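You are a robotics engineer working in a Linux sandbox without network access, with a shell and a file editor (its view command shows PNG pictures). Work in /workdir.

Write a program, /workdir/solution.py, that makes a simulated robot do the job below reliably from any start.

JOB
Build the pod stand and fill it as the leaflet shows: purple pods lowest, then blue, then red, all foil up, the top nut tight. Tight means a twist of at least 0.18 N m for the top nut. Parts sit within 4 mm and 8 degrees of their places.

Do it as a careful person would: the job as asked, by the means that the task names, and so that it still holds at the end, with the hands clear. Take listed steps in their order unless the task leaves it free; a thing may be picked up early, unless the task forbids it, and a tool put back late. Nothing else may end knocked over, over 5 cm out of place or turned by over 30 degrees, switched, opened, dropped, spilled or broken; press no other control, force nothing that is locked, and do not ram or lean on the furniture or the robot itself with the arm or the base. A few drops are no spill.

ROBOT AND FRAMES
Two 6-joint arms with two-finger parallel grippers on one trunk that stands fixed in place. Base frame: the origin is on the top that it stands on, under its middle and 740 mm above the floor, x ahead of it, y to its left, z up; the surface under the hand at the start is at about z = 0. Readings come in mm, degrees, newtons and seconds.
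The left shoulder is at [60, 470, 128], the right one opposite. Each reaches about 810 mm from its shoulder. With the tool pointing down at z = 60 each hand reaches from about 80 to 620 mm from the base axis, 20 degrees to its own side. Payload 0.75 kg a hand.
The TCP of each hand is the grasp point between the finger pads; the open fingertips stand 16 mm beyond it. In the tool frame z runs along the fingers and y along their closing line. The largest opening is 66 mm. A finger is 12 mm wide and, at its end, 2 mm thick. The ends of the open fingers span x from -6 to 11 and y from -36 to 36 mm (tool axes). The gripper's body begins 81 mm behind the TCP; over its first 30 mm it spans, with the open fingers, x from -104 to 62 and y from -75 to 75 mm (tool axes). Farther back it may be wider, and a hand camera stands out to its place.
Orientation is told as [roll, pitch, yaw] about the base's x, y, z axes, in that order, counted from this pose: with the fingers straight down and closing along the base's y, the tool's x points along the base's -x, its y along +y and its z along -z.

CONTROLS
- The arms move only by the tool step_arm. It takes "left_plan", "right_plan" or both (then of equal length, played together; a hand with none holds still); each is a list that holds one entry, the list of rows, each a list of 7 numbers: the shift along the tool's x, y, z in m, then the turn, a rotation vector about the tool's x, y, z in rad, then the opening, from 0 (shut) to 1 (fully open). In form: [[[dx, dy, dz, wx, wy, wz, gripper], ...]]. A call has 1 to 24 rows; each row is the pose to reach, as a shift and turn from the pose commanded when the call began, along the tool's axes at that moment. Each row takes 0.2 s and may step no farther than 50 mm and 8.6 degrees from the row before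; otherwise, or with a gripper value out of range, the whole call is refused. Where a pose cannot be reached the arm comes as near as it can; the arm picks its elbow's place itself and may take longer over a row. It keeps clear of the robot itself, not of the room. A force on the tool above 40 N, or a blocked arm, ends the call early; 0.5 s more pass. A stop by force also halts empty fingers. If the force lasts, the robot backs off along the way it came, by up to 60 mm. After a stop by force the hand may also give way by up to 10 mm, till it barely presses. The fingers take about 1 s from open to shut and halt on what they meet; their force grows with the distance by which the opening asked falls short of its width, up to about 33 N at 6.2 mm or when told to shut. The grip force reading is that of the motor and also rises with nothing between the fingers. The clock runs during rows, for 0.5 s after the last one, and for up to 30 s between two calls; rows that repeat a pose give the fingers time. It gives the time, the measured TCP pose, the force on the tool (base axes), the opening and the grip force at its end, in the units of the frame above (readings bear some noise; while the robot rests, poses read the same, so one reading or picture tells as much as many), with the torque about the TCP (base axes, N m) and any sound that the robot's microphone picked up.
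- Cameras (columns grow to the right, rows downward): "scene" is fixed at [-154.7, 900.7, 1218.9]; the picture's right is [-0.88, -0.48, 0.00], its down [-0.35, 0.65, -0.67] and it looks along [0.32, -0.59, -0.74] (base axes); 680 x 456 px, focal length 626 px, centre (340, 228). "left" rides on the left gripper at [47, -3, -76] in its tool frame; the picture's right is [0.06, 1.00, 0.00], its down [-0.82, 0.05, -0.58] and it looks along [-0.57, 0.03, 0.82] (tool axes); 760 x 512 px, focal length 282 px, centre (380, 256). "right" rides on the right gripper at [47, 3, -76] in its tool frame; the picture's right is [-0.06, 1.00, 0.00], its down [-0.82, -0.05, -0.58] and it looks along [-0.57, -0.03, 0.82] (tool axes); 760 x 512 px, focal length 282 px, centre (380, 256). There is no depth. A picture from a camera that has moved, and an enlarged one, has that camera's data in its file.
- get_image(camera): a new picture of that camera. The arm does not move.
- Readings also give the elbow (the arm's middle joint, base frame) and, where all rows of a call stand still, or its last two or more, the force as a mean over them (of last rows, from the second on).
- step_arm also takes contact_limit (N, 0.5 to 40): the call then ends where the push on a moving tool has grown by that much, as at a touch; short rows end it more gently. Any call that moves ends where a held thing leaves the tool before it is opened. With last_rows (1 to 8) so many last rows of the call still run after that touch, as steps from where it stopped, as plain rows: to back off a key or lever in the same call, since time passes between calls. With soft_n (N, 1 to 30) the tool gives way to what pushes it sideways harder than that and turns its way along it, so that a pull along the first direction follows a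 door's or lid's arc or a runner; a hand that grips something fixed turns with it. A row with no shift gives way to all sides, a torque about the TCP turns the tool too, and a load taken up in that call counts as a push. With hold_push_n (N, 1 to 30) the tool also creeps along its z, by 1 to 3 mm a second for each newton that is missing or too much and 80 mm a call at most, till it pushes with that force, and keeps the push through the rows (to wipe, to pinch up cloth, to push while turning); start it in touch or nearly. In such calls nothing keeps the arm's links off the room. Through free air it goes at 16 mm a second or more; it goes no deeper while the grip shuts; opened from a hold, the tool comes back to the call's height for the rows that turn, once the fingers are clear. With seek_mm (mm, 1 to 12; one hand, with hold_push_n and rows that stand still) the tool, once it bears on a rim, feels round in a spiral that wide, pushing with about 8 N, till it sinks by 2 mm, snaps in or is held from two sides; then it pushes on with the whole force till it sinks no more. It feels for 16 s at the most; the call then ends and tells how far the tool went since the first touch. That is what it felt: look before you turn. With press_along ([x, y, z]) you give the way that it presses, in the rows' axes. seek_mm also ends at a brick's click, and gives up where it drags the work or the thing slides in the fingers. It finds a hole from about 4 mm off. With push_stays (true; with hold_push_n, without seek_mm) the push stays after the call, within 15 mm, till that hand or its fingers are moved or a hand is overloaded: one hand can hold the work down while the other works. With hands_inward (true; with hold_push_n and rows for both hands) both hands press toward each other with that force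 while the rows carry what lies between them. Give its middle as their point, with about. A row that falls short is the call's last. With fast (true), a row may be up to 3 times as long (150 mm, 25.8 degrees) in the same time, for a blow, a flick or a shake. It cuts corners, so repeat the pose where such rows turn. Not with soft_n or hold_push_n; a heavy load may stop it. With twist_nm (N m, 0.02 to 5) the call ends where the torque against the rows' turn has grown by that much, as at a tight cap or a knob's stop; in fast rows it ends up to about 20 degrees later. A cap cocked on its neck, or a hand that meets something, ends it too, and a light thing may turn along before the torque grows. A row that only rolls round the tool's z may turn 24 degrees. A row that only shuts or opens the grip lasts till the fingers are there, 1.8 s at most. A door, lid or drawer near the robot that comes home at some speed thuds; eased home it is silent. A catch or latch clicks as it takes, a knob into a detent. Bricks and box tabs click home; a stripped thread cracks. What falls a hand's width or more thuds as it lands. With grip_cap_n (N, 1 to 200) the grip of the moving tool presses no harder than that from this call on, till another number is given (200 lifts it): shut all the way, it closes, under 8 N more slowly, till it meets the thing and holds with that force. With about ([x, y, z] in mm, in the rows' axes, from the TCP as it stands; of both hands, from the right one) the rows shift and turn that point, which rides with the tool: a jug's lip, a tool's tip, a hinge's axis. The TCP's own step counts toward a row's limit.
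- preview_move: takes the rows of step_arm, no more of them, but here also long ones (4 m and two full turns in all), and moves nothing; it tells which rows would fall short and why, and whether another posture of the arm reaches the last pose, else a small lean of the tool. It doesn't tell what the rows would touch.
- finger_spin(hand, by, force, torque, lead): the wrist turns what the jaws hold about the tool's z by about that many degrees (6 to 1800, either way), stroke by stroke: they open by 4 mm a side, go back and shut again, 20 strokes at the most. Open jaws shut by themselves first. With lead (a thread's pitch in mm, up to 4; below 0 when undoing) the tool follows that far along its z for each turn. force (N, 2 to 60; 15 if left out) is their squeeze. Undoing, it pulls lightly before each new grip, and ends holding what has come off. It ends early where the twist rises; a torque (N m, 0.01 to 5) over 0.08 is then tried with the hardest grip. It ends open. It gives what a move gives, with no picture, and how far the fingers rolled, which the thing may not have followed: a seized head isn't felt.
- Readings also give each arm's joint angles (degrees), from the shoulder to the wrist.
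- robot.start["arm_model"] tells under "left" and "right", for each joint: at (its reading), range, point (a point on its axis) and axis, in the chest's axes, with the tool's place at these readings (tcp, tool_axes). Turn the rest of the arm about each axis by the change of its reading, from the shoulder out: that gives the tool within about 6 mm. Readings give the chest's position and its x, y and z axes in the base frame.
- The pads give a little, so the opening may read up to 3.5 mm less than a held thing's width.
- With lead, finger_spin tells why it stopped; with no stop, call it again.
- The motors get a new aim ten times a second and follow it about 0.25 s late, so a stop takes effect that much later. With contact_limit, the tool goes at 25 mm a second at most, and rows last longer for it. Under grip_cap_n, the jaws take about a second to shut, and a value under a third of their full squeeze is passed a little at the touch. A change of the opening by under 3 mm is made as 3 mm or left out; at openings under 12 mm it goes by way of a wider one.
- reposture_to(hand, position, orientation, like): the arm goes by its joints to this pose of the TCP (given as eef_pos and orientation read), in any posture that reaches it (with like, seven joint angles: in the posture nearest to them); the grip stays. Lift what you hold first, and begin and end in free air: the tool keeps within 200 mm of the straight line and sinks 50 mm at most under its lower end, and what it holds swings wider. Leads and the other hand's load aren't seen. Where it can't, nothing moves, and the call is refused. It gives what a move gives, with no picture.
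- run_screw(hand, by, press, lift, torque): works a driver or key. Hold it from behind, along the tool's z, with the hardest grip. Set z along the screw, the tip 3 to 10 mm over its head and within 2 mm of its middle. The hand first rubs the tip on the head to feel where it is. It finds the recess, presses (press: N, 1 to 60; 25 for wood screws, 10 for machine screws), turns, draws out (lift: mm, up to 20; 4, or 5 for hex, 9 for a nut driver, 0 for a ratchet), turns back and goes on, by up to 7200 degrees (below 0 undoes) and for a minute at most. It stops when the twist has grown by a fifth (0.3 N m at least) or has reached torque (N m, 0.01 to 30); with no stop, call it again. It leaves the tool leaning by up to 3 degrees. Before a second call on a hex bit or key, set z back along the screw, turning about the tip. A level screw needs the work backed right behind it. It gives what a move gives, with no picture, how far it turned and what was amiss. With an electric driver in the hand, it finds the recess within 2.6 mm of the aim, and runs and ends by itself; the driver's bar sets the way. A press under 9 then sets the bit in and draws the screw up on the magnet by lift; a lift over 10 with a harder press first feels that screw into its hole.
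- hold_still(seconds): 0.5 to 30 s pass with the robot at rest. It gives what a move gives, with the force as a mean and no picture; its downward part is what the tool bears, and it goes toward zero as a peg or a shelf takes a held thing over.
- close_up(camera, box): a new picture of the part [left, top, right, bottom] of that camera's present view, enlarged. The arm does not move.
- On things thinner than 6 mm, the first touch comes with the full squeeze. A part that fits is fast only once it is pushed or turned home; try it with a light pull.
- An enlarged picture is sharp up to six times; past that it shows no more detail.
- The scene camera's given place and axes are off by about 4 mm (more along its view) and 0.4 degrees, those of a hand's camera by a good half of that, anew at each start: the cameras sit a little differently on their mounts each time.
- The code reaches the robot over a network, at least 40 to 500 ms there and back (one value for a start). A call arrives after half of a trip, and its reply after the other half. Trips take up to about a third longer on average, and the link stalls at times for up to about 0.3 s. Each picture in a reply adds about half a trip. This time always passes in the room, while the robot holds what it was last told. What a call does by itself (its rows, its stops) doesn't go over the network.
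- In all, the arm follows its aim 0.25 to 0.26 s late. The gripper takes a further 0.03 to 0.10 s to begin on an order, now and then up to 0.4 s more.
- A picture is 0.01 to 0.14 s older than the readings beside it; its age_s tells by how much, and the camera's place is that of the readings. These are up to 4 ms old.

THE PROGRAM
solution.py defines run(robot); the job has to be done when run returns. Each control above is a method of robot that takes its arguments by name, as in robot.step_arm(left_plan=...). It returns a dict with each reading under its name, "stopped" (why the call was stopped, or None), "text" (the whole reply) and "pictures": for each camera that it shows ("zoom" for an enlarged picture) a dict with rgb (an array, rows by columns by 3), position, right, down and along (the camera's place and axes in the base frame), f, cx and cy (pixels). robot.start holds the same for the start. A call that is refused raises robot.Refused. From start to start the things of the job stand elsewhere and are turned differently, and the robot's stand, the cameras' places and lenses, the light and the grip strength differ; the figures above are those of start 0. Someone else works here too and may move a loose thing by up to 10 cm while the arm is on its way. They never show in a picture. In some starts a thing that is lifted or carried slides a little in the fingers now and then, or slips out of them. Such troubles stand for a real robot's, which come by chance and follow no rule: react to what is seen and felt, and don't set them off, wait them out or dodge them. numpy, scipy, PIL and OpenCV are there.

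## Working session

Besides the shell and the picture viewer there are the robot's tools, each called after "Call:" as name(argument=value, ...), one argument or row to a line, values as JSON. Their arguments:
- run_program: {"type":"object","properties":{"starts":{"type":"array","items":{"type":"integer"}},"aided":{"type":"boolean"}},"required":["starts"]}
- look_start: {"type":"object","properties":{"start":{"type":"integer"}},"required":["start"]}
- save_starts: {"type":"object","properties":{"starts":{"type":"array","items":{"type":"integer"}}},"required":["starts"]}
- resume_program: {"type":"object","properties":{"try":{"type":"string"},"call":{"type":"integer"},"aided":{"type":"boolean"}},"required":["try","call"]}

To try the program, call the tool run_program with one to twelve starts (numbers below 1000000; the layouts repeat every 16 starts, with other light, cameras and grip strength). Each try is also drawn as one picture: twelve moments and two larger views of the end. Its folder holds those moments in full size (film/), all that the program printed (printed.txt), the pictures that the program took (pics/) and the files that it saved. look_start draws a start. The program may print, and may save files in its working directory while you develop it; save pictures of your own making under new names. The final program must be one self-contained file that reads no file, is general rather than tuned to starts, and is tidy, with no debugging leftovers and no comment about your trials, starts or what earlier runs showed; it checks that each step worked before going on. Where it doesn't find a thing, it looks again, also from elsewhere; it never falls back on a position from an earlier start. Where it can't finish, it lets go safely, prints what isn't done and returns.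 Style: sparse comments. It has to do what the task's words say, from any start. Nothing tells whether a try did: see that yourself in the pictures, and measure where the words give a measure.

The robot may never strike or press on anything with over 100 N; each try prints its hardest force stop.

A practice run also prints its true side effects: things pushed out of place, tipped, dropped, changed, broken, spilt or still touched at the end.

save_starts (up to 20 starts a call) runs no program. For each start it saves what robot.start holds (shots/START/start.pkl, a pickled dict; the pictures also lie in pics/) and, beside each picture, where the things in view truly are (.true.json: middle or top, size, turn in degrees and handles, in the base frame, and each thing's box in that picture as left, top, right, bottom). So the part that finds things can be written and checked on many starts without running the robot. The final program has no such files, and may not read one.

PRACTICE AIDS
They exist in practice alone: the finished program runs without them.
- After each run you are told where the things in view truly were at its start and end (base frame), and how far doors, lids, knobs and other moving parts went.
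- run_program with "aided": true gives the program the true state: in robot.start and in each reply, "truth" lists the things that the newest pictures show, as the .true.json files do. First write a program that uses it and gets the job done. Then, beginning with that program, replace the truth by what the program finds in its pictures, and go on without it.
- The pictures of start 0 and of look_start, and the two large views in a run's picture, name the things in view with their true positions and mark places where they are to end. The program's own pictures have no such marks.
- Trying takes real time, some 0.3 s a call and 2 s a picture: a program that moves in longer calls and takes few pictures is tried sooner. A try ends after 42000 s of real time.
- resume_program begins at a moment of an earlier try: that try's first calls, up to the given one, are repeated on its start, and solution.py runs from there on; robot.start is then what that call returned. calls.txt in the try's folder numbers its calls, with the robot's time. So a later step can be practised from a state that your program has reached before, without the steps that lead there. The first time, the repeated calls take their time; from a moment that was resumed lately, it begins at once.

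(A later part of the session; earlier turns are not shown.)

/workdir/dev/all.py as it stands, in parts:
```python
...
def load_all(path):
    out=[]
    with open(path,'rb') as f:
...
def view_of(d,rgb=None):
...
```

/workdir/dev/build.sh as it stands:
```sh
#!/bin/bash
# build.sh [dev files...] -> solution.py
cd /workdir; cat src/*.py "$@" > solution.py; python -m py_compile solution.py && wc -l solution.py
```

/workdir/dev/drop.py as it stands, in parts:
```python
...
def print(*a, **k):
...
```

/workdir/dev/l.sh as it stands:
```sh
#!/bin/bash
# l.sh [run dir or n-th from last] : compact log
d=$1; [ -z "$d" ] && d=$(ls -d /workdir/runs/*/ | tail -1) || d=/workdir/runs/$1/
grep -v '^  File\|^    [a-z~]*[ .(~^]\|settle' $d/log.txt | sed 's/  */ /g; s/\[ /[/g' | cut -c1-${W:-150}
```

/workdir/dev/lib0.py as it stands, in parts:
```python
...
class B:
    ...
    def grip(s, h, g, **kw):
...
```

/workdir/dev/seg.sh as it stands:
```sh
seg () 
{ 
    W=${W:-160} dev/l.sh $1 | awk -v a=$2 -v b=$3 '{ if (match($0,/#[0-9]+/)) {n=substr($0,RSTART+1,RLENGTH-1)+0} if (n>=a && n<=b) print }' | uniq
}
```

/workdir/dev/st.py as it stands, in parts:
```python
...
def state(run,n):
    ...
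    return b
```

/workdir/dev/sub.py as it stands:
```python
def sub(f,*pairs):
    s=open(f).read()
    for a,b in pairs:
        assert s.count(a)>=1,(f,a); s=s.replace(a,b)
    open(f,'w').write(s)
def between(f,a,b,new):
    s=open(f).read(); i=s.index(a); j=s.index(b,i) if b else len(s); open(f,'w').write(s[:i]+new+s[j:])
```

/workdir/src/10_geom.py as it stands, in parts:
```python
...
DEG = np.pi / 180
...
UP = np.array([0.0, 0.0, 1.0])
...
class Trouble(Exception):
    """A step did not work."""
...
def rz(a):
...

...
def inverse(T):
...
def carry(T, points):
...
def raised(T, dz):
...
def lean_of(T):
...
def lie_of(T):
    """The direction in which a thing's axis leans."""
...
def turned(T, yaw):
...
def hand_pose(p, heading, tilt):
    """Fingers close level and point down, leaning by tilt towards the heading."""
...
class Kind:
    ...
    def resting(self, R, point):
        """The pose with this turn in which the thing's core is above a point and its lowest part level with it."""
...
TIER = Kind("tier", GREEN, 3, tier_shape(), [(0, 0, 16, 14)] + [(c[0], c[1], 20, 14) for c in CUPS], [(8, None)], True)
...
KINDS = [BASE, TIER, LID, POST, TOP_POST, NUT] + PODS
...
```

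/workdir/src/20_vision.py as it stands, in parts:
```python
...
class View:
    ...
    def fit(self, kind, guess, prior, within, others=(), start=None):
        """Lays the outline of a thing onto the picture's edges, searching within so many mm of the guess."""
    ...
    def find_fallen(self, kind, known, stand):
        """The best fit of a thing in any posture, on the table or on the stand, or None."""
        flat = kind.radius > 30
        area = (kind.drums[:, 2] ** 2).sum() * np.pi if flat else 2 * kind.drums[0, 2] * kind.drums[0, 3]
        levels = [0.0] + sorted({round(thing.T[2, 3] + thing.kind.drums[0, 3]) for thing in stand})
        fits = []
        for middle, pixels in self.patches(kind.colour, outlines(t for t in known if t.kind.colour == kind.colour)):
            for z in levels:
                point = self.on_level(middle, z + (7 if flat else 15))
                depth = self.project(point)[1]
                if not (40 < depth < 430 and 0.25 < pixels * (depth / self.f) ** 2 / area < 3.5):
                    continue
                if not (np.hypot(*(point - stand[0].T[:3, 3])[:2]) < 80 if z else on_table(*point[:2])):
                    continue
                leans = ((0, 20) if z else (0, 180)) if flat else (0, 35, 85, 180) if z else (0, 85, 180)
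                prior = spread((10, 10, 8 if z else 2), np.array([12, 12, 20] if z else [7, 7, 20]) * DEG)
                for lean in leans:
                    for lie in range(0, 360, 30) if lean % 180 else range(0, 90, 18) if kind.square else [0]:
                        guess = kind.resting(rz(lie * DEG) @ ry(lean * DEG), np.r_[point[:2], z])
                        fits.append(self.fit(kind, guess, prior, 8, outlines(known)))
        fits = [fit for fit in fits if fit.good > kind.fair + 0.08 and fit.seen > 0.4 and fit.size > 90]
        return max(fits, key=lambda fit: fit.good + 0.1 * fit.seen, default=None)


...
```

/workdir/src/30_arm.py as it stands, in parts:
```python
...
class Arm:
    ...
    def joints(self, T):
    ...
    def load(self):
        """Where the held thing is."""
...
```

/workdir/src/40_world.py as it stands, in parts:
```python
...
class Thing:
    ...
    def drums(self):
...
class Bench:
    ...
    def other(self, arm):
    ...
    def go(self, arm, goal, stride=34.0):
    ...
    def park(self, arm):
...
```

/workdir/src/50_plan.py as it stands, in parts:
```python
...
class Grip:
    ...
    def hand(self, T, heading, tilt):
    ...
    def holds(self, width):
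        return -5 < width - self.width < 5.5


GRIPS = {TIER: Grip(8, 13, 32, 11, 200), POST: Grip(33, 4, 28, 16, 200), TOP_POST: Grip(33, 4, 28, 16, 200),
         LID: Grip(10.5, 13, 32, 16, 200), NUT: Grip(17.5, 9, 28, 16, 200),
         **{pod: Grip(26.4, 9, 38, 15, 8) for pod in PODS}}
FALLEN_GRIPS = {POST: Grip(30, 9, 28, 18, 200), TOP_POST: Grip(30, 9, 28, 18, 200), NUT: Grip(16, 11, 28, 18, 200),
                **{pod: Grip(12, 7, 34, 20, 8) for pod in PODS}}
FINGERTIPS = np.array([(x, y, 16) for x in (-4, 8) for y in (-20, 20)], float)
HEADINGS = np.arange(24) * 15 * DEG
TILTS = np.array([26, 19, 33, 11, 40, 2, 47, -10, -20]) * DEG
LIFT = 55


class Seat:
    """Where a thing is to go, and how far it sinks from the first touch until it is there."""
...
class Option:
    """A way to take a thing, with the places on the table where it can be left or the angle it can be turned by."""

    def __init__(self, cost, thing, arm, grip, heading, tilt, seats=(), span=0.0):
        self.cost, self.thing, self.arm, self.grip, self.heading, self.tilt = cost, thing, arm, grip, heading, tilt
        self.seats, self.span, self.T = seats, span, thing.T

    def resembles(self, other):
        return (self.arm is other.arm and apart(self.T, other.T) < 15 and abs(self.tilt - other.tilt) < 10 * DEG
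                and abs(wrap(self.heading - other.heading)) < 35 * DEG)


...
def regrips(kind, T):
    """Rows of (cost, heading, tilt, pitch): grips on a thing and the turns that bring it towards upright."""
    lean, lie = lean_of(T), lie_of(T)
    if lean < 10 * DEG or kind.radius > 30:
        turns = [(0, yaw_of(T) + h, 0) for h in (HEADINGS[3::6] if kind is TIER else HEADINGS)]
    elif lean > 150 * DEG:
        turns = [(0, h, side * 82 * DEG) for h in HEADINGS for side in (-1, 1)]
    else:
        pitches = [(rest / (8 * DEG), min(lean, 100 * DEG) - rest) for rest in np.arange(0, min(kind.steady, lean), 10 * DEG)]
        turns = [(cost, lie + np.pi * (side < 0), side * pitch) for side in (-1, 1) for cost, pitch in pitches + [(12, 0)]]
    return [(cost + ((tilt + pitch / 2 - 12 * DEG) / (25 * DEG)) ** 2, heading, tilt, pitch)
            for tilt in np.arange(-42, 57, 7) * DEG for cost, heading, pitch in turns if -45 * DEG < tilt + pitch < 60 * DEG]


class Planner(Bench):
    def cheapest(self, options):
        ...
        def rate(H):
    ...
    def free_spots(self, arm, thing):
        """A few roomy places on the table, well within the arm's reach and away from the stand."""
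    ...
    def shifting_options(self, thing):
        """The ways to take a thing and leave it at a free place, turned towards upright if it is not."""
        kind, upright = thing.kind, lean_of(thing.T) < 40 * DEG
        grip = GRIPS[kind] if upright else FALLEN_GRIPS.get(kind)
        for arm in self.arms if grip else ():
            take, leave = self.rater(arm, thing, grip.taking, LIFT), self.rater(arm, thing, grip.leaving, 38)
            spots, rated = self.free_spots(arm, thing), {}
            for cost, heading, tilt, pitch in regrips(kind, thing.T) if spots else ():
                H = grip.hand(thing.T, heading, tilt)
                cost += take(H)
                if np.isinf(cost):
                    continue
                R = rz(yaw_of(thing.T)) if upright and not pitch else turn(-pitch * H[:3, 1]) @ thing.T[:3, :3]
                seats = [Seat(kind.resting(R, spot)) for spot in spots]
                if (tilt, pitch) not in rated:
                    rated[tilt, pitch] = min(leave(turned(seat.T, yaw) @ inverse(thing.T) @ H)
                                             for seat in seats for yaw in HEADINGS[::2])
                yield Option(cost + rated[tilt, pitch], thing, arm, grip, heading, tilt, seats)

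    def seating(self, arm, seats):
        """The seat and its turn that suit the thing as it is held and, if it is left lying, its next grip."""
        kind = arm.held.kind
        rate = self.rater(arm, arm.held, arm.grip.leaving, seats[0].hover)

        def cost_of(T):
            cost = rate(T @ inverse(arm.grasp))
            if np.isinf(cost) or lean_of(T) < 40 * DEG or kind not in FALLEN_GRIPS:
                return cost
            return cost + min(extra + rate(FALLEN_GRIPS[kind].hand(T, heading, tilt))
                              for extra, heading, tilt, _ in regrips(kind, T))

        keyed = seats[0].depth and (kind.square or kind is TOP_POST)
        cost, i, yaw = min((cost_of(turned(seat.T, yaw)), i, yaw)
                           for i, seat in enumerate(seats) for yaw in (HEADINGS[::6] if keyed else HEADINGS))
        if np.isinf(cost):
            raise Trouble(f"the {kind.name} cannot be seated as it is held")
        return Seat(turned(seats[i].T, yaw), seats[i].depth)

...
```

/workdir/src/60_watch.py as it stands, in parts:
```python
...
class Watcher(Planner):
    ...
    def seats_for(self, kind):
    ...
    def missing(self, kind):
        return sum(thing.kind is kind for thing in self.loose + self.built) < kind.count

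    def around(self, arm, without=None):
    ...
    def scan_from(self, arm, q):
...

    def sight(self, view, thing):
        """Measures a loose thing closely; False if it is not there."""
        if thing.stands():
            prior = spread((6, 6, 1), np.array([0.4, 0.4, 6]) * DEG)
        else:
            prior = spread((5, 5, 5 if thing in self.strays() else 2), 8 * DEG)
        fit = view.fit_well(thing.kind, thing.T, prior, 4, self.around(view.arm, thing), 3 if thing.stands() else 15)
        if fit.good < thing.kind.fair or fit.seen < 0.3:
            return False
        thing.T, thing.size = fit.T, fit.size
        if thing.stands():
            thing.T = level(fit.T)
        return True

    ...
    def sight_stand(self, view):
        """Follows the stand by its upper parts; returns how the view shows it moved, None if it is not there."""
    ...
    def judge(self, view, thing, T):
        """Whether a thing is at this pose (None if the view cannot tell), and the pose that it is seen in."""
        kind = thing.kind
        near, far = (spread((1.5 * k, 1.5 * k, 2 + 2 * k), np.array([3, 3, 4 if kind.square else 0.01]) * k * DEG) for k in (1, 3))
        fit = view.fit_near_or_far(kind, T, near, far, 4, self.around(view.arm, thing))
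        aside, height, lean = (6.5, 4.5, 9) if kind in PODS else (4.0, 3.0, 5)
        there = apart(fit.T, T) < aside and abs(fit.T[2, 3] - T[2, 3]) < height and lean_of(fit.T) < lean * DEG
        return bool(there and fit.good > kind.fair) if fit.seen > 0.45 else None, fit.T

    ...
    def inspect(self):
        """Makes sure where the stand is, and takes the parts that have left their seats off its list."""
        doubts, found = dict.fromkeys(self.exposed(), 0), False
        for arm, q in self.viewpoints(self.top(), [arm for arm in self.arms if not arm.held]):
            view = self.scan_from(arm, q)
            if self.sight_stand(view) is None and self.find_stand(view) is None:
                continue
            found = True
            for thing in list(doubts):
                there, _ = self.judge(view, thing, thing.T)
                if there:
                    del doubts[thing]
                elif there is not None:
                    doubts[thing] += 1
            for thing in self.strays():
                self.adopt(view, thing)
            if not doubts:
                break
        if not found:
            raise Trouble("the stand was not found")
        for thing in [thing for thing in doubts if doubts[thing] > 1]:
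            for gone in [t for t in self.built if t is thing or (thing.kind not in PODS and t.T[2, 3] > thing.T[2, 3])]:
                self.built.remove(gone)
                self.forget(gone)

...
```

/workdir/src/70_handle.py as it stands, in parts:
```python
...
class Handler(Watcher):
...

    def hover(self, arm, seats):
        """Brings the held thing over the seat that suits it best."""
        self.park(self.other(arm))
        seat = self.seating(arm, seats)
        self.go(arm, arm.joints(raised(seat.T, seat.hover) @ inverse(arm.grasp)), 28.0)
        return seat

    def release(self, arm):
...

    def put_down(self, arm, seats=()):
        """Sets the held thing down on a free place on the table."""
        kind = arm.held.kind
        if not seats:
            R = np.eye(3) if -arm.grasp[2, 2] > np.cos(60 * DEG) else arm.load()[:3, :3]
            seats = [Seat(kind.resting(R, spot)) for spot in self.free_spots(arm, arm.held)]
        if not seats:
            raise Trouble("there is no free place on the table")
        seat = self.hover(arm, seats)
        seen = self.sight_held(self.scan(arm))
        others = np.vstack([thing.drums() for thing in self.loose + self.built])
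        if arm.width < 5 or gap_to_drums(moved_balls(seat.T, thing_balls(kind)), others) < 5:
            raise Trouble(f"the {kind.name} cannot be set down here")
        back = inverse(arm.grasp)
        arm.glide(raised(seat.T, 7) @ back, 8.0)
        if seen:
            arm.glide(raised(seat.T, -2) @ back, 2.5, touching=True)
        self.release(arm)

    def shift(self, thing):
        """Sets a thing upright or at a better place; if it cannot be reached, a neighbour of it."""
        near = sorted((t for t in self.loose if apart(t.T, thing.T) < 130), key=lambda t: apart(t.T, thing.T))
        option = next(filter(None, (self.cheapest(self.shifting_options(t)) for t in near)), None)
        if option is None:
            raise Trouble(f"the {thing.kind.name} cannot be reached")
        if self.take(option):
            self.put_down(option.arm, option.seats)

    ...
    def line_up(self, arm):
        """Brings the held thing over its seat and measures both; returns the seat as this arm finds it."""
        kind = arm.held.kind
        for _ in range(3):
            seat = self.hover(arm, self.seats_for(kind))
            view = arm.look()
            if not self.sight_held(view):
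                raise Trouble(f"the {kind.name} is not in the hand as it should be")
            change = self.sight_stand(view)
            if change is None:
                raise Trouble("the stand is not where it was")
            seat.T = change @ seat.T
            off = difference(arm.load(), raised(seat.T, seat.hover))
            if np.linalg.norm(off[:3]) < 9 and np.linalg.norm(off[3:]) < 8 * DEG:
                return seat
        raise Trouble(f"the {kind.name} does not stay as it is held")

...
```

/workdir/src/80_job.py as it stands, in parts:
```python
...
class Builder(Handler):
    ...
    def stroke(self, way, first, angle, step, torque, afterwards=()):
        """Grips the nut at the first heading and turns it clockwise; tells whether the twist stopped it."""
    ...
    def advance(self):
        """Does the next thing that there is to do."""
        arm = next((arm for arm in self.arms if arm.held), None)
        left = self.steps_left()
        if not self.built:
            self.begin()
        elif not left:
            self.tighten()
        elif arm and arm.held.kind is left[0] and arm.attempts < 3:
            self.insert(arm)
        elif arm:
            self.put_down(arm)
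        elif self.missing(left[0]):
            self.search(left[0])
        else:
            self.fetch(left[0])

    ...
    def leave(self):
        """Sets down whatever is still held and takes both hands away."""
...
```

```bash
cd /workdir && python - <<'E'
exec(open('dev/sub.py').read())
sub('src/20_vision.py', ('''sorted({round(thing.T[2, 3] + thing.kind.drums[0, 3]) for thing in stand})''', '''sorted({round(thing.T[2, 3] + top) for thing in stand for top in thing.kind.drums[:, 3]})'''))
sub('src/50_plan.py', ('''        return -5 < width - self.width < 5.5''', '''        return abs(width - self.width) < (self.taking - self.width) / 2'''),
('''for cost, pitch in pitches + [(12, 0)]]
''', '''for cost, pitch in pitches + [(12, 0)]]
        turns += [(18, h, 0) for h in HEADINGS[::2] if kind.height < 30]
'''))
sub('src/60_watch.py', ('''        return sum(thing.kind is kind for thing in self.loose + self.built) < kind.count
''', '''        held = [arm.held for arm in self.arms if arm.held]
        return sum(thing.kind is kind for thing in self.loose + self.built + held) < kind.count
'''),
('''            view = self.scan_from(arm, q)
            if self.missing(kind) and (fit := view.find_fallen(kind, self.loose + self.built, self.built)):
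                self.loose.append(Thing(kind, fit.T, fit.size))
''', '''            self.spot(self.scan_from(arm, q), kind)
'''),
('''    def sight(self, view, thing):''', '''    def spot(self, view, kind):
        """Notes a missing thing that the view shows fallen."""
        if self.missing(kind) and (fit := view.find_fallen(kind, self.loose + self.built, self.built)):
            self.loose.append(Thing(kind, fit.T, fit.size))

    def sight(self, view, thing):'''),
('''            view = self.scan_from(arm, q)
            if self.sight_stand(view) is None and''', '''            view = self.scan_from(arm, q)
            for kind in KINDS:
                self.spot(view, kind)
            if self.sight_stand(view) is None and'''),
('''        return bool(there and fit.good > kind.fair) if fit.seen > 0.45 else None, fit.T''', '''        unclear = fit.seen < 0.45 or (there and 0.35 < fit.good < kind.fair)
        return None if unclear else bool(there and fit.good > kind.fair), fit.T'''))
E
cat > /tmp/t.py <<'E'
exec(open('/workdir/dev/st.py').read())
V=load_all('/workdir/runs/034_start12/views.pkl')
for d in V:
    if d['n'] in (345,348,350,353):
        v=view_of(d); t=time.time(); f=v.find_fallen(TIER,v.loose+v.built,v.built)
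        print(d['n'],f and (f.T[:3,3],lean_of(f.T)/DEG,f.good,f.seen),time.time()-t)
for run,n in (('034_start6',886),('034_start9',765)):
    b=state(run,n)
    for t in b.loose:
        if lean_of(t.T)>.5:
            t0=time.time(); o=b.cheapest(b.shifting_options(t)); print(t.kind.name,t.T[:3,3],o and (o.cost,o.arm.side,o.heading/DEG,o.tilt/DEG,lie_of(t.T)/DEG),time.time()-t0)
E
python /tmp/t.py
```

```text
345 (array([348.23,  21.14,  99.28]), np.float64(10.60318563017919), np.float64(0.8196507051809848), np.float64(0.9950357968192876)) 18.617084741592407
348 (array([348.11,  23.88,  99.53]), np.float64(10.496108866135465), np.float64(0.8852265589855964), np.float64(0.988275053888867)) 21.05549454689026
350 (array([348.18,  23.87,  99.44]), np.float64(10.601852389885012), np.float64(0.81770667024473), np.float64(0.9836408342920736)) 8.885489463806152
353 None 15.673645973205566
red pod [272.45  50.25  12.21] (np.float64(22.51542272916188), 'left', np.float64(150.0), np.float64(-28.0), np.float64(85.87977879862385)) 0.9725885391235352
red pod [ 305.87 -151.34   28.82] (np.float64(0.9366326770971543), 'left', np.float64(315.0), np.float64(42.0), np.float64(57.696723487789676)) 0.9419827461242676
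red pod [ 392.86 -123.44   15.43] (np.float64(20.226161917978327), 'right', np.float64(330.0), np.float64(-21.0), np.float64(-158.29477274246446)) 1.164090633392334
red pod [ 467.97 -235.67   23.87] (np.float64(3.8959736744176854), 'right', np.float64(89.73938863236702), np.float64(-42.0), np.float64(89.73938863236702)) 2.459204912185669
```

```bash
cd /workdir && dev/build.sh dev/hook.py dev/drop.py
```

```text
2057 solution.py
```

Call:
run_program(
  starts=[12,6,9,4],
)

```text
start 12: the program ran to its end; ended at 1823 s after 734 calls; force stops 0; side effects: ps lungo0 is still touched; picture: runs/035_start12/film.png
truly, at the start (base frame, mm): pod tier middle [234.0, 207.0, 7.0], turned -9.0 degrees; ristretto coffee pod middle [490.0, -13.0, 14.0], turned -31.0 degrees; ristretto coffee pod middle [385.0, -447.0, 14.0], turned -97.0 degrees; ristretto coffee pod middle [509.0, -130.0, 14.0], turned 30.0 degrees; ristretto coffee pod middle [355.0, -252.0, 14.0], turned -174.0 degrees; post middle [489.0, -203.0, 37.0], turned 22.0 degrees; pod tier middle [244.0, 436.0, 7.0], turned -149.0 degrees; lungo coffee pod middle [150.0, -321.0, 14.0], turned -11.0 degrees; lungo coffee pod middle [399.0, -320.0, 14.0], turned 41.0 degrees; lungo coffee pod middle [344.0, -171.0, 14.0], turned -47.0 degrees; lungo coffee pod middle [516.0, -406.0, 14.0], turned 117.0 degrees; post middle [418.0, 180.0, 37.0], turned 8.0 degrees; pod tier middle [543.0, 211.0, 7.0], turned -66.0 degrees; decaf coffee pod middle [525.0, 56.0, 14.0], turned 131.0 degrees; decaf coffee pod middle [267.0, -357.0, 14.0], turned -159.0 degrees; decaf coffee pod middle [162.0, -246.0, 14.0], turned -15.0 degrees
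truly, at the end (base frame, mm): pod tier middle [345.0, 20.0, 23.0], turned 0.0 degrees; ristretto coffee pod middle [345.0, -28.0, 34.0], turned 98.0 degrees; ristretto coffee pod middle [297.0, 21.0, 34.0], turned 9.0 degrees; ristretto coffee pod middle [345.0, 69.0, 34.0], turned 60.0 degrees; ristretto coffee pod middle [393.0, 21.0, 34.0], turned -165.0 degrees; post middle [489.0, -203.0, 37.0], turned 22.0 degrees; pod tier middle [244.0, 436.0, 7.0], turned -149.0 degrees; lungo coffee pod middle [292.0, -402.0, 224.0], turned 127.0 degrees; lungo coffee pod middle [297.0, 21.0, 92.0], turned 119.0 degrees; lungo coffee pod middle [345.0, -27.0, 92.0], turned -168.0 degrees; lungo coffee pod middle [344.0, 68.0, 92.0], turned -178.0 degrees; post middle [345.0, 20.0, 67.0], turned 0.0 degrees; pod tier middle [345.0, 20.0, 81.0], turned -90.0 degrees; decaf coffee pod middle [525.0, 56.0, 14.0], turned 131.0 degrees; decaf coffee pod middle [267.0, -357.0, 14.0], turned -159.0 degrees; decaf coffee pod middle [157.0, -249.0, 14.0], turned -15.0 degrees
Stopped: the blue pod cannot be seated as it is held. Not done: place a blue pod, place a post, place a tier, place a red pod, place a red pod, place a red pod, place a red pod, place a top post, place a lid, place a nut, tighten the nut.
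The right hand is not clear yet: the blue pod cannot be seated as it is held.
The right hand is not clear yet: the blue pod cannot be seated as it is held.
The right hand is not clear yet: the blue pod cannot be seated as it is held.

start 6: the program ran to its end; ended at 231 s after 109 calls; force stops 0; side effects: ps tier2 is still touched; picture: runs/035_start6/film.png
truly, at the start (base frame, mm): pod tier middle [362.0, 221.0, 7.0], turned -11.0 degrees; ristretto coffee pod middle [340.0, -343.0, 14.0], turned -1.0 degrees; ristretto coffee pod middle [220.0, -86.0, 14.0], turned 32.0 degrees; ristretto coffee pod middle [472.0, -281.0, 14.0], turned -149.0 degrees; ristretto coffee pod middle [352.0, -158.0, 14.0], turned -125.0 degrees; post middle [510.0, 24.0, 37.0], turned 100.0 degrees; pod tier middle [294.0, 412.0, 7.0], turned 87.0 degrees; lungo coffee pod middle [276.0, -177.0, 14.0], turned -139.0 degrees; lungo coffee pod middle [345.0, -487.0, 14.0], turned -170.0 degrees; lungo coffee pod middle [280.0, -334.0, 14.0], turned -175.0 degrees; lungo coffee pod middle [477.0, -378.0, 14.0], turned -159.0 degrees; post middle [525.0, -151.0, 37.0], turned 21.0 degrees; pod tier middle [562.0, 190.0, 7.0], turned 87.0 degrees; decaf coffee pod middle [456.0, -34.0, 14.0], turned -2.0 degrees; decaf coffee pod middle [94.0, -265.0, 14.0], turned 154.0 degrees; decaf coffee pod middle [400.0, -356.0, 14.0], turned 104.0 degrees
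truly, at the end (base frame, mm): pod tier middle [362.0, 221.0, 7.0], turned -11.0 degrees; ristretto coffee pod middle [340.0, -343.0, 14.0], turned -1.0 degrees; ristretto coffee pod middle [220.0, -86.0, 14.0], turned 32.0 degrees; ristretto coffee pod middle [472.0, -281.0, 14.0], turned -149.0 degrees; ristretto coffee pod middle [352.0, -158.0, 14.0], turned -125.0 degrees; post middle [510.0, 24.0, 37.0], turned 100.0 degrees; pod tier middle [294.0, 412.0, 7.0], turned 87.0 degrees; lungo coffee pod middle [276.0, -177.0, 14.0], turned -139.0 degrees; lungo coffee pod middle [345.0, -487.0, 14.0], turned -170.0 degrees; lungo coffee pod middle [280.0, -334.0, 14.0], turned -175.0 degrees; lungo coffee pod middle [477.0, -378.0, 14.0], turned -159.0 degrees; post middle [525.0, -151.0, 37.0], turned 21.0 degrees; pod tier middle [293.0, 397.0, 219.0], turned 120.0 degrees; decaf coffee pod middle [456.0, -34.0, 14.0], turned -2.0 degrees; decaf coffee pod middle [94.0, -265.0, 14.0], turned 154.0 degrees; decaf coffee pod middle [400.0, -356.0, 14.0], turned 104.0 degrees
Stopped: the tier cannot be seated as it is held. Not done: place a tier, place a purple pod, place a purple pod, place a purple pod, place a purple pod, place a post, place a tier, place a blue pod, place a blue pod, place a blue pod, place a blue pod, place a post, place a tier, place a red pod, place a red pod, place a red pod, place a red pod, place a top post, place a lid, place a nut, tighten the nut.
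The left hand is not clear yet: the tier cannot be seated as it is held.
The left hand is not clear yet: the tier cannot be seated as it is held.
The left hand is not clear yet: the tier cannot be seated as it is held.

start 9: the program ran to its end; ended at 1286 s after 640 calls; force stops 0; side effects: none; picture: runs/035_start9/film.png
truly, at the start (base frame, mm): pod tier middle [284.0, 164.0, 7.0], turned -24.0 degrees; ristretto coffee pod middle [405.0, -138.0, 14.0], turned 87.0 degrees; ristretto coffee pod middle [492.0, -236.0, 14.0], turned 165.0 degrees; ristretto coffee pod middle [299.0, -521.0, 14.0], turned -134.0 degrees; ristretto coffee pod middle [303.0, -432.0, 14.0], turned 105.0 degrees; post middle [478.0, -80.0, 37.0], turned -112.0 degrees; pod tier middle [260.0, 392.0, 7.0], turned -55.0 degrees; lungo coffee pod middle [221.0, -471.0, 14.0], turned 157.0 degrees; lungo coffee pod middle [346.0, -204.0, 14.0], turned -49.0 degrees; lungo coffee pod middle [425.0, -241.0, 14.0], turned -10.0 degrees; lungo coffee pod middle [110.0, -136.0, 14.0], turned -160.0 degrees; post middle [563.0, -59.0, 37.0], turned 56.0 degrees; pod tier middle [539.0, 163.0, 7.0], turned -3.0 degrees; decaf coffee pod middle [152.0, -75.0, 14.0], turned 86.0 degrees; decaf coffee pod middle [414.0, -338.0, 14.0], turned -52.0 degrees; decaf coffee pod middle [460.0, -435.0, 14.0], turned 150.0 degrees
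truly, at the end (base frame, mm): pod tier middle [345.0, -30.0, 23.0], turned 0.0 degrees; ristretto coffee pod middle [344.0, 17.0, 34.0], turned 107.0 degrees; ristretto coffee pod middle [393.0, -29.0, 34.0], turned 94.0 degrees; ristretto coffee pod middle [297.0, -31.0, 34.0], turned -13.0 degrees; ristretto coffee pod middle [346.0, -77.0, 34.0], turned 114.0 degrees; post middle [345.0, -30.0, 67.0], turned -90.0 degrees; pod tier middle [260.0, 392.0, 7.0], turned -55.0 degrees; lungo coffee pod middle [394.0, -30.0, 92.0], turned -128.0 degrees; lungo coffee pod middle [346.0, -78.0, 92.0], turned -134.0 degrees; lungo coffee pod middle [345.0, 17.0, 92.0], turned -8.0 degrees; lungo coffee pod middle [298.0, -31.0, 92.0], turned 140.0 degrees; post middle [610.0, -37.0, 14.0], turned 96.0 degrees; pod tier middle [345.0, -30.0, 81.0], turned -89.0 degrees; decaf coffee pod middle [147.0, -82.0, 14.0], turned 96.0 degrees; decaf coffee pod middle [414.0, -338.0, 14.0], turned -52.0 degrees; decaf coffee pod middle [460.0, -435.0, 14.0], turned 150.0 degrees
Stopped: the post cannot be reached. Not done: place a post, place a tier, place a red pod, place a red pod, place a red pod, place a red pod, place a top post, place a lid, place a nut, tighten the nut.

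start 4: the program ran to its end; ended at 632 s after 318 calls; force stops 0; side effects: ps ristretto1 is still touched; picture: runs/035_start4/film.png
truly, at the start (base frame, mm): pod tier middle [175.0, 202.0, 7.0], turned -167.0 degrees; ristretto coffee pod middle [473.0, -475.0, 14.0], turned -139.0 degrees; ristretto coffee pod middle [176.0, -125.0, 14.0], turned 153.0 degrees; ristretto coffee pod middle [396.0, -478.0, 14.0], turned -154.0 degrees; ristretto coffee pod middle [352.0, -148.0, 14.0], turned -177.0 degrees; post middle [420.0, -87.0, 37.0], turned 160.0 degrees; pod tier middle [248.0, 484.0, 7.0], turned 79.0 degrees; lungo coffee pod middle [460.0, -171.0, 14.0], turned 177.0 degrees; lungo coffee pod middle [410.0, -245.0, 14.0], turned 135.0 degrees; lungo coffee pod middle [223.0, 22.0, 14.0], turned -115.0 degrees; lungo coffee pod middle [259.0, -250.0, 14.0], turned 173.0 degrees; post middle [506.0, 61.0, 37.0], turned 3.0 degrees; pod tier middle [457.0, 205.0, 7.0], turned -74.0 degrees; decaf coffee pod middle [290.0, -453.0, 14.0], turned 78.0 degrees; decaf coffee pod middle [488.0, -359.0, 14.0], turned -3.0 degrees; decaf coffee pod middle [282.0, -111.0, 14.0], turned 158.0 degrees
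truly, at the end (base frame, mm): pod tier middle [345.0, 20.0, 23.0], turned 180.0 degrees; ristretto coffee pod middle [345.0, -29.0, 34.0], turned -109.0 degrees; ristretto coffee pod middle [286.0, -403.0, 224.0], turned -124.0 degrees; ristretto coffee pod middle [393.0, 19.0, 34.0], turned -71.0 degrees; ristretto coffee pod middle [346.0, 68.0, 34.0], turned -162.0 degrees; post middle [420.0, -87.0, 37.0], turned 160.0 degrees; pod tier middle [248.0, 484.0, 7.0], turned 79.0 degrees; lungo coffee pod middle [460.0, -171.0, 14.0], turned 177.0 degrees; lungo coffee pod middle [410.0, -245.0, 14.0], turned 135.0 degrees; lungo coffee pod middle [223.0, 22.0, 14.0], turned -115.0 degrees; lungo coffee pod middle [259.0, -250.0, 14.0], turned 173.0 degrees; post middle [506.0, 61.0, 37.0], turned 3.0 degrees; pod tier middle [456.0, 205.0, 7.0], turned -73.0 degrees; decaf coffee pod middle [290.0, -453.0, 14.0], turned 78.0 degrees; decaf coffee pod middle [488.0, -359.0, 14.0], turned -3.0 degrees; decaf coffee pod middle [279.0, -126.0, 14.0], turned 161.0 degrees
Stopped: the purple pod cannot be seated as it is held. Not done: place a purple pod, place a post, place a tier, place a blue pod, place a blue pod, place a blue pod, place a blue pod, place a post, place a tier, place a red pod, place a red pod, place a red pod, place a red pod, place a top post, place a lid, place a nut, tighten the nut.
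The right hand is not clear yet: the purple pod cannot be seated as it is held.
The right hand is not clear yet: the purple pod cannot be seated as it is held.
The right hand is not clear yet: the purple pod cannot be seated as it is held.
```

```bash
cd /workdir && . dev/seg.sh; seg 035_start6 48 100 | grep -v "set_fingers\|touch\|inspect" | head -50; echo; seg 035_start4 270 300 | grep -v "touch\|inspect"| head -40
```

```text
 #48 survey 21 things; missing [] surplus []
 left [-0.4 -0.3 0.1 1.2 -2. -1.9 -2.9 2.7 -0.5]
 right [0.2 0.4 -0.8 -0.1 0.2 -2.8 2.9 -2.7 3.5]
== #48 t 68.6 cpu 44 built 1 loose 20 
 >#48 take tier [567.3 192.6 0. ] lean 0 left tilt 19 heading -48 cost 3.3
 fit#51 sight tier good 0.83 seen 0.99 size 2262 d [0. -0. 0.3 -0.1 0.1 -0. ]
 fit#53 sight tier good 0.81 seen 0.75 size 2559 d [-0.2 -0.1 0.2 -0.4 0.1 -0. ]
 #59 take True w 32.0 q [-26. 36.4 66.8 -8.8 61.5 26.4]
== #59 t 115.4 cpu 46 built 1 loose 19 tier held
DROP #61 tier at [362.5 25.2 122.9]
TROUBLE #61 drop
 >#63 forget tier [349.3 22.1 106.5] lean 1['free', 'recover', 'build']
 fallen#66 tier (array([418.2, 37.8, 15.6]), 13, np.float64(0.85), np.float64(0.8))
 fit#66 sight_stand stand good 0.79 seen 0.69 size 662 d [-0.8 -0.9 1.2 -0.3 0. 1.1]
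 fit#66 judge tier good 0.11 seen 0.84 size 1660 d [-2.6 -0.8 -2.4 5. 2.1 1.8]
 fit#66 judge tier good 0.15 seen 0.68 size 1341 d [-3.1 -1.6 -10.1 -0.3 -1.5 -0.4]
== #66 t 129.5 cpu 53 built 1 loose 20 
 >#66 shift tier [418.2 37.8 15.6] lean 13
 >#66 take tier [418.2 37.8 15.6] lean 13 left tilt 0 heading -55 cost 2.6
 fit#69 judge tier good 0.18 seen 0.57 size 1420 d [-0.3 -0. -4.3 -1.9 -1.9 -0.9]
 fit#69 judge tier good 0.20 seen 0.63 size 1566 d [2.4 -0.9 -2.1 11.6 -6.4 8.3]
 fit#69 sight tier good 0.84 seen 1.00 size 2156 d [0.7 1.4 -0.4 -0.2 -0.3 -0.2]
 fit#71 sight tier good 0.85 seen 0.78 size 2579 d [-0.3 0.1 -0. 0.1 0.1 0.1]
 #76 take True w 32.4 q [-49.7 49.9 36.7 -1. 95.1 6.5]
 >#76 put_down tier
 #76 put_down raised Trouble: the tier cannot be seated as it is held
 #76 shift raised Trouble: the tier cannot be seated as it is held
TROUBLE #76 the tier cannot be seated as it is held
 fit#81 sight_stand stand good 0.82 seen 0.91 size 836 d [0.1 -0.5 1.1 -0.2 0.1 0.2]
== #81 t 168.8 cpu 61 built 1 loose 19 tier held
TROUBLE #82 the tier cannot be seated as it is held
 fit#85 sight_stand stand good 0.80 seen 0.90 size 834 d [-0. 0.3 1.2 -0.2 0.1 0.5]
== #85 t 177.9 cpu 61 built 1 loose 19 tier held
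TROUBLE #86 the tier cannot be seated as it is held
 fit#89 sight_stand stand good 0.79 seen 0.90 size 832 d [-0.1 0. 1.1 -0.2 0.1 0.2]
== #89 t 186.9 cpu 62 built 1 loose 19 tier held
TROUBLE #90 the tier cannot be seated as it is held
 fit#93 sight_stand stand good 0.82 seen 0.90 size 826 d [0.1 -0.1 0.8 -0.2 0.1 -0.1]
== #93 t 195.9 cpu 63 built 1 loose 19 tier held
 >#93 put_down tier
 #94 put_down raised Trouble: the tier cannot be seated as it is held
TROUBLE #94 the tier cannot be seated as it is held
 fit#97 sight_stand stand good 0.84 seen 0.89 size 825 d [0.1 -0.2 1.2 -0.2 0.1 -0.5]
== #97 t 205.0 cpu 64 built 1 loose 19 tier held
 >#97 put_down tier
 #98 put_down raised Trouble: the tier cannot be seated as it is held
TROUBLE #98 the tier cannot be seated as it is held

 #271 set_fingers w 43.1 gf 0.0 F [0.8 1. 0. ] M [-13. 3. -2.]
 #274 set_fingers w 66.0 gf 0.1 F [0.7 -0.6 -3.3] M [13. -6. 0.]
== #274 t 528.1 cpu 129 built 5 loose 16 
 >#274 shift purple pod [472.8 -295.5 24. ] lean 99
 >#274 take purple pod [472.8 -295.5 24. ] lean 99 right tilt 49 heading 103 cost 3.7
 fit#279 sight purple pod good 0.88 seen 0.88 size 296 d [-9.1 1.9 -9.6 -18.2 -5.3 7. ]
 #279 take False w 66.0 q [-3.3 27. 94.3 48.5 80. -122.4]
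== #279 t 543.5 cpu 133 built 5 loose 16 
 >#279 shift purple pod [463.7 -293.6 14.4] lean 80
 >#279 take purple pod [463.7 -293.6 14.4] lean 80 right tilt 42 heading 110 cost 2.2
 fit#281 sight purple pod good 0.85 seen 0.97 size 341 d [0.1 -0.2 0.2 -0.1 -0. -0. ]
 fit#283 sight purple pod good 0.91 seen 0.82 size 353 d [-0.6 0.2 1.3 2.4 1. 1. ]
 #285 set_fingers w 32.9 gf 6.6 F [0.4 -0.1 1.7] M [-7. -3. 7.]
 #286 take True w 32.9 q [3.9 25.4 93.9 42.1 77.6 -119.4]
 >#286 put_down purple pod
 #286 put_down raised Trouble: the purple pod cannot be seated as it is held
 #286 shift raised Trouble: the purple pod cannot be seated as it is held
TROUBLE #286 the purple pod cannot be seated as it is held
 #287 set_fingers w 32.9 gf 6.5 F [-1.1 0.5 -3.8] M [3. -12. -4.]
 fit#290 sight_stand stand good 0.81 seen 0.96 size 2306 d [0.4 1.2 1.2 -0.3 0.1 -0.1]
 fit#290 judge tier good 0.81 seen 0.69 size 1209 d [-0.1 0.1 0.4 -0.1 0.3 -0.1]
 fit#290 judge purple pod good 0.98 seen 0.74 size 248 d [-0.7 1.6 1.8 0.9 0.5 -0. ]
 fit#290 judge purple pod good 0.95 seen 0.71 size 154 d [0.5 -1.4 -1.2 0.7 0.1 0. ]
 fit#290 judge purple pod good 0.95 seen 0.71 size 168 d [-0.1 -0.5 -0.9 0.9 0.2 0. ]
== #290 t 568.3 cpu 139 built 5 loose 15 purple pod held
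TROUBLE #291 the purple pod cannot be seated as it is held
 #292 set_fingers w 32.9 gf 6.8 F [5. 0.5 1.8] M [5. -3. 9.]
 fit#294 sight_stand stand good 0.81 seen 0.96 size 2310 d [0.1 0.1 1.1 -0.2 0.1 0. ]
 fit#294 judge tier good 0.83 seen 0.69 size 1206 d [-0.1 0.2 0.4 0.1 0.2 -0. ]
 fit#294 judge purple pod good 1.00 seen 0.73 size 246 d [-0.5 1.6 1.6 0.9 0.4 -0. ]
 fit#294 judge purple pod good 0.96 seen 0.71 size 154 d [0.2 -1.1 -0.9 0.5 0.4 -0. ]
 fit#294 judge purple pod good 0.94 seen 0.71 size 167 d [-0.1 -0.6 -0.9 0.4 0.3 0. ]
== #294 t 577.6 cpu 141 built 5 loose 15 purple pod held
TROUBLE #295 the purple pod cannot be seated as it is held
 #296 set_fingers w 32.9 gf 6.7 F [4.3 0.4 2. ] M [8. -9. 6.]
 fit#298 sight_stand stand good 0.81 seen 0.96 size 2301 d [0. 0.2 1.1 -0.2 0.2 0. ]
 fit#298 judge tier good 0.80 seen 0.69 size 1213 d [-0.1 0. 0.3 -0.2 0.4 -0.1]
 fit#298 judge purple pod good 1.00 seen 0.73 size 246 d [-0.5 1.5 1.5 0.7 0.4 0. ]
 fit#298 judge purple pod good 1.00 seen 0.71 size 154 d [0.3 -1. -0.8 0.7 0.2 -0. ]
 fit#298 judge purple pod good 0.93 seen 0.71 size 168 d [-0.2 -0.3 -0.6 0.7 0.3 -0. ]
```

```bash
cd /workdir && . dev/seg.sh; seg 035_start12 670 715 | grep -v "touch\|inspect" | head -45; echo; seg 035_start9 560 622 | grep -v "touch\|inspect\|fit#\|set_fin"| head -40
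```

```text
 #671 set_fingers w 0.7 gf 0.0 F [1.3 0.8 0. ] M [6. 4. 3.]
 >#671 forget blue pod [479. -316.8 93.5] lean 1['free', 'recover', 'build']
 fallen#673 blue pod None
 fit#673 sight_stand stand good 0.74 seen 1.00 size 1975 d [-0.4 0.4 0.4 -0.6 -0.1 -0.3]
 fit#673 judge tier good 0.68 seen 0.68 size 1151 d [-0.4 -0.5 0.9 0.9 0.5 0.4]
 fit#673 judge blue pod good 0.99 seen 0.71 size 155 d [-1. 0.2 -0.3 -0.1 0.8 0. ]
 fit#673 judge blue pod good 0.99 seen 0.73 size 223 d [0.2 -0.3 0.5 -0.3 -0. 0. ]
 fit#673 judge blue pod good 0.98 seen 0.74 size 244 d [-0.8 -0.1 1.3 0.3 0.5 -0. ]
== #673 t 1651.9 cpu 523 built 11 loose 10 
 >#673 search blue pod
 >#675 forget top post [447.6 -153.9 0. ] lean 0['take_in', 'scan', 'scan_from']
 fallen#675 blue pod (array([450.2, -377.4, 29.3]), 178, np.float64(0.95), np.float64(1.0))
== #675 t 1657.3 cpu 525 built 11 loose 10 
 >#675 shift blue pod [450.2 -377.4 29.3] lean 178
 >#675 take blue pod [450.2 -377.4 29.3] lean 178 right tilt -42 heading -60 cost 2.3
 fit#677 sight blue pod good 0.97 seen 1.00 size 237 d [-0.5 -1.3 1. 2.2 3. 0. ]
 fit#679 sight blue pod good 0.94 seen 1.00 size 325 d [-0.5 0.7 -1. -0.6 -0.6 -0. ]
 #681 set_fingers w 32.4 gf 5.9 F [0.1 -0.3 0.2] M [2. -9. 4.]
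 #682 take True w 32.4 q [-3.8 27.7 91.1 34.5 88.3 45.1]
 >#682 put_down blue pod
 >#685 forget top post [418.9 -152.1 0. ] lean 0['take_in', 'scan', 'put_down']
 fit#685 sight_held blue pod good 0.95 seen 0.88 size 326 d [0.3 0.8 -0.3 -0.4 -0.1 0. ]
 #688 set_fingers w 43.5 gf 0.1 F [-3. -0.2 -0.3] M [-6. -12. -7.]
 #691 set_fingers w 65.5 gf 0.1 F [1.3 -0.1 -3.1] M [10. -2. 1.]
== #691 t 1711.0 cpu 545 built 11 loose 9 
 >#691 shift blue pod [471.5 -392.8 20. ] lean 96
 >#691 take blue pod [471.5 -392.8 20. ] lean 96 right tilt 56 heading -74 cost 2.9
 fit#694 sight blue pod good 0.98 seen 1.00 size 327 d [-2.4 -2.6 -3.9 14.2 4.4 3. ]
 #694 take False w 65.5 q [39.1 30.3 94.8 -49. 87.1 129.3]
== #694 t 1724.0 cpu 548 built 11 loose 9 
 >#694 shift blue pod [469. -395.4 16.1] lean 81
 >#694 take blue pod [469. -395.4 16.1] lean 81 right tilt -42 heading 109 cost 2.5
 fit#697 sight blue pod good 0.87 seen 1.00 size 299 d [-0.1 0.1 0.1 -2.2 -0.6 -0.8]
 fit#699 sight blue pod good 0.88 seen 1.00 size 426 d [-0.1 -0.4 -0.8 2. 0.7 -0.6]
 #701 set_fingers w 32.7 gf 8.4 F [0. -0.3 1.1] M [5. -10. 1.]
 #702 take True w 32.7 q [31.1 21.8 101. -41.8 74.3 -60.4]
 >#702 put_down blue pod
 #702 put_down raised Trouble: the blue pod cannot be seated as it is held
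 #702 shift raised Trouble: the blue pod cannot be seated as it is held
TROUBLE #702 the blue pod cannot be seated as it is held
 #703 set_fingers w 32.7 gf 7.8 F [-1.3 -1.2 -2.9] M [3. -15. 6.]
 fit#706 sight_stand stand good 0.74 seen 0.99 size 1968 d [0.6 1.2 -0.1 -0.4 -0.3 -0. ]
 fit#706 judge tier good 0.60 seen 0.61 size 960 d [0.6 0.1 0.8 4. 1.2 -0.3]
 fit#706 judge tier good 0.73 seen 0.67 size 1122 d [-0.5 0.5 1.3 0.1 0.1 0.2]
 fit#706 judge blue pod good 1.00 seen 0.76 size 251 d [-2.1 0.8 3. 0.5 0.4 -0. ]

 #563 take False w 65.5 q [46. 53.3 42.4 -32.4 113. -48.6]
== #563 t 1154.8 cpu 218 built 11 loose 10 
 >#563 shift blue pod [466.3 -235. 16. ] lean 83
 >#563 take blue pod [466.3 -235. 16. ] lean 83 right tilt -42 heading 92 cost 1.9
 #573 take True w 33.1 q [44.5 47.1 56.4 -32.4 104.9 -47.5]
 >#573 put_down blue pod
== #583 t 1192.5 cpu 224 built 11 loose 10 
 >#583 take blue pod [481.2 -149.6 0. ] lean 0 right tilt 19 heading 32 cost 0.4
 #594 take True w 37.1 q [38.5 23.7 86.8 -3.9 50.2 9.3]
== #594 t 1209.9 cpu 225 built 11 loose 9 blue pod held
== #609 t 1230.9 cpu 228 built 12 loose 9 
 >#609 take post [567.1 -52.4 0. ] lean 0 right tilt 33 heading -3 cost 5.0
 #618 take True w 26.5 q [47.5 53.8 36.3 -28.7 70.1 58.7]
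== #618 t 1245.3 cpu 229 built 12 loose 8 post held
DROP #619 post at [536.6 -34.7 110. ]
TROUBLE #619 drop
 >#621 forget post [494.2 -22.8 118.7] lean 0['free', 'recover', 'build']
```

```bash
cd /workdir && python - <<'E'
exec(open('dev/sub.py').read())
sub('src/50_plan.py',
('''    """A way to take a thing, with the places on the table where it can be left or the angle it can be turned by."""

    def __init__(self, cost, thing, arm, grip, heading, tilt, seats=(), span=0.0):
        self.cost, self.thing, self.arm, self.grip, self.heading, self.tilt = cost, thing, arm, grip, heading, tilt
        self.seats, self.span, self.T = seats, span, thing.T
''','''    """A way to take a thing; span is the angle that the nut can be turned by in one stroke."""

    def __init__(self, cost, thing, arm, grip, heading, tilt, span=0.0):
        self.cost, self.thing, self.arm, self.grip, self.heading, self.tilt = cost, thing, arm, grip, heading, tilt
        self.span, self.T = span, thing.T
'''),
('''LIFT = 55
''','''ALL_TILTS = np.arange(-42, 57, 7) * DEG
LIFT = 55
'''),
('''for tilt in np.arange(-42, 57, 7) * DEG for cost, heading, pitch in turns''','''for tilt in ALL_TILTS for cost, heading, pitch in turns'''),
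('''                seats = [Seat(kind.resting(R, spot)) for spot in spots]
                if (tilt, pitch) not in rated:
                    rated[tilt, pitch] = min(leave(turned(seat.T, yaw) @ inverse(thing.T) @ H)
                                             for seat in seats for yaw in HEADINGS[::2])
                yield Option(cost + rated[tilt, pitch], thing, arm, grip, heading, tilt, seats)
''','''                if (tilt, pitch) not in rated:
                    rated[tilt, pitch] = min(leave(kind.resting(rz(yaw) @ R, spot) @ inverse(thing.T) @ H)
                                             for spot in spots for yaw in HEADINGS[::2])
                yield Option(cost + rated[tilt, pitch], thing, arm, grip, heading, tilt)
'''),
('''        """The seat and its turn that suit the thing as it is held and, if it is left lying, its next grip."""''',
 '''        """The seat and its turn that suit the thing as it is held and, if it is left lying, its next grip; or None."""'''),
('''            return cost + min(extra + rate(FALLEN_GRIPS[kind].hand(T, heading, tilt))
                              for extra, heading, tilt, _ in regrips(kind, T))
''','''            return cost + min(50, *(extra + rate(FALLEN_GRIPS[kind].hand(T, heading, tilt))
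                                    for extra, heading, tilt, _ in regrips(kind, T) if extra < 12))
'''),
('''        if np.isinf(cost):
            raise Trouble(f"the {kind.name} cannot be seated as it is held")
        return Seat(turned(seats[i].T, yaw), seats[i].depth)
''','''        return Seat(turned(seats[i].T, yaw), seats[i].depth) if np.isfinite(cost) else None

    def landing(self, arm):
        """A free place where the held thing can be left standing or, if its grip does not allow that, lying."""
        kind, spots = arm.held.kind, self.free_spots(arm, arm.held)
        postures = [np.eye(4)] + [hand_pose(UP, 0, tilt) @ arm.grasp for tilt in ALL_TILTS]
        postures.sort(key=lambda T: min(lean_of(T), kind.steady + abs(lean_of(T) - 85 * DEG)))
        for posture in postures if spots else ():
            places = [kind.resting(posture[:3, :3], spot) for spot in spots]
            lowest = carry(places[0] @ inverse(arm.grasp), FINGERTIPS)[:, 2].min()
            if seat := self.seating(arm, [Seat(raised(T, np.clip(1 - lowest, 0, 6))) for T in places]):
                return seat
        raise Trouble(f"there is no place to leave the {kind.name}")
'''))
sub('src/70_handle.py',
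('''    def hover(self, arm, seats):
        """Brings the held thing over the seat that suits it best."""
        self.park(self.other(arm))
        seat = self.seating(arm, seats)
        self.go(arm, arm.joints(raised(seat.T, seat.hover) @ inverse(arm.grasp)), 28.0)
        return seat
''','''    def hover(self, arm, seat):
        self.park(self.other(arm))
        self.go(arm, arm.joints(raised(seat.T, seat.hover) @ inverse(arm.grasp)), 28.0)
'''),
('''    def put_down(self, arm, seats=()):
        """Sets the held thing down on a free place on the table."""
        kind = arm.held.kind
        if not seats:
            R = np.eye(3) if -arm.grasp[2, 2] > np.cos(60 * DEG) else arm.load()[:3, :3]
            seats = [Seat(kind.resting(R, spot)) for spot in self.free_spots(arm, arm.held)]
        if not seats:
            raise Trouble("there is no free place on the table")
        seat = self.hover(arm, seats)
''','''    def put_down(self, arm):
        """Sets the held thing down on a free place on the table."""
        kind, seat = arm.held.kind, self.landing(arm)
        self.hover(arm, seat)
'''),
('''self.put_down(option.arm, option.seats)''','''self.put_down(option.arm)'''),
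('''            seat = self.hover(arm, self.seats_for(kind))
''','''            seat = self.seating(arm, self.seats_for(kind))
            if seat is None:
                raise Trouble(f"the {kind.name} cannot be seated as it is held")
            self.hover(arm, seat)
'''))
sub('src/80_job.py',
('''        elif arm and arm.held.kind is left[0] and arm.attempts < 3:''','''        elif arm and arm.held.kind is left[0] and arm.grip is GRIPS[left[0]] and arm.attempts < 3:'''))
E
cat > /tmp/t.py <<'E'
exec(open('/workdir/dev/st.py').read())
for run,n in (('035_start6',81),('035_start4',290),('035_start12',706)):
    b=state(run,n); arm=[a for a in b.arms if a.held][0]
    t0=time.time(); s=b.landing(arm); H=s.T@inverse(arm.grasp); print(s.T[:3,3],lean_of(s.T)/DEG,np.arccos(-H[2,2])/DEG,arm.joints(H)/DEG,time.time()-t0)
E
python /tmp/t.py
```

```text
[150.   135.     1.27] 0.0 12.834943575319436 [-80.98   8.47 123.55  15.57  44.88  -1.33] 0.11437082290649414
[ 390.   -345.      1.08] 0.0 40.89812434314193 [23.35 36.61 87.29 -3.88 96.51 -4.25] 0.11538362503051758
[ 480.   -315.      1.21] 0.0 38.93469522974667 [ 35.41  21.47 114.05 -56.89  43.24 107.02] 0.10666131973266602
```

```bash
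cd /workdir && dev/build.sh dev/hook.py dev/drop.py
```

```text
2062 solution.py
```

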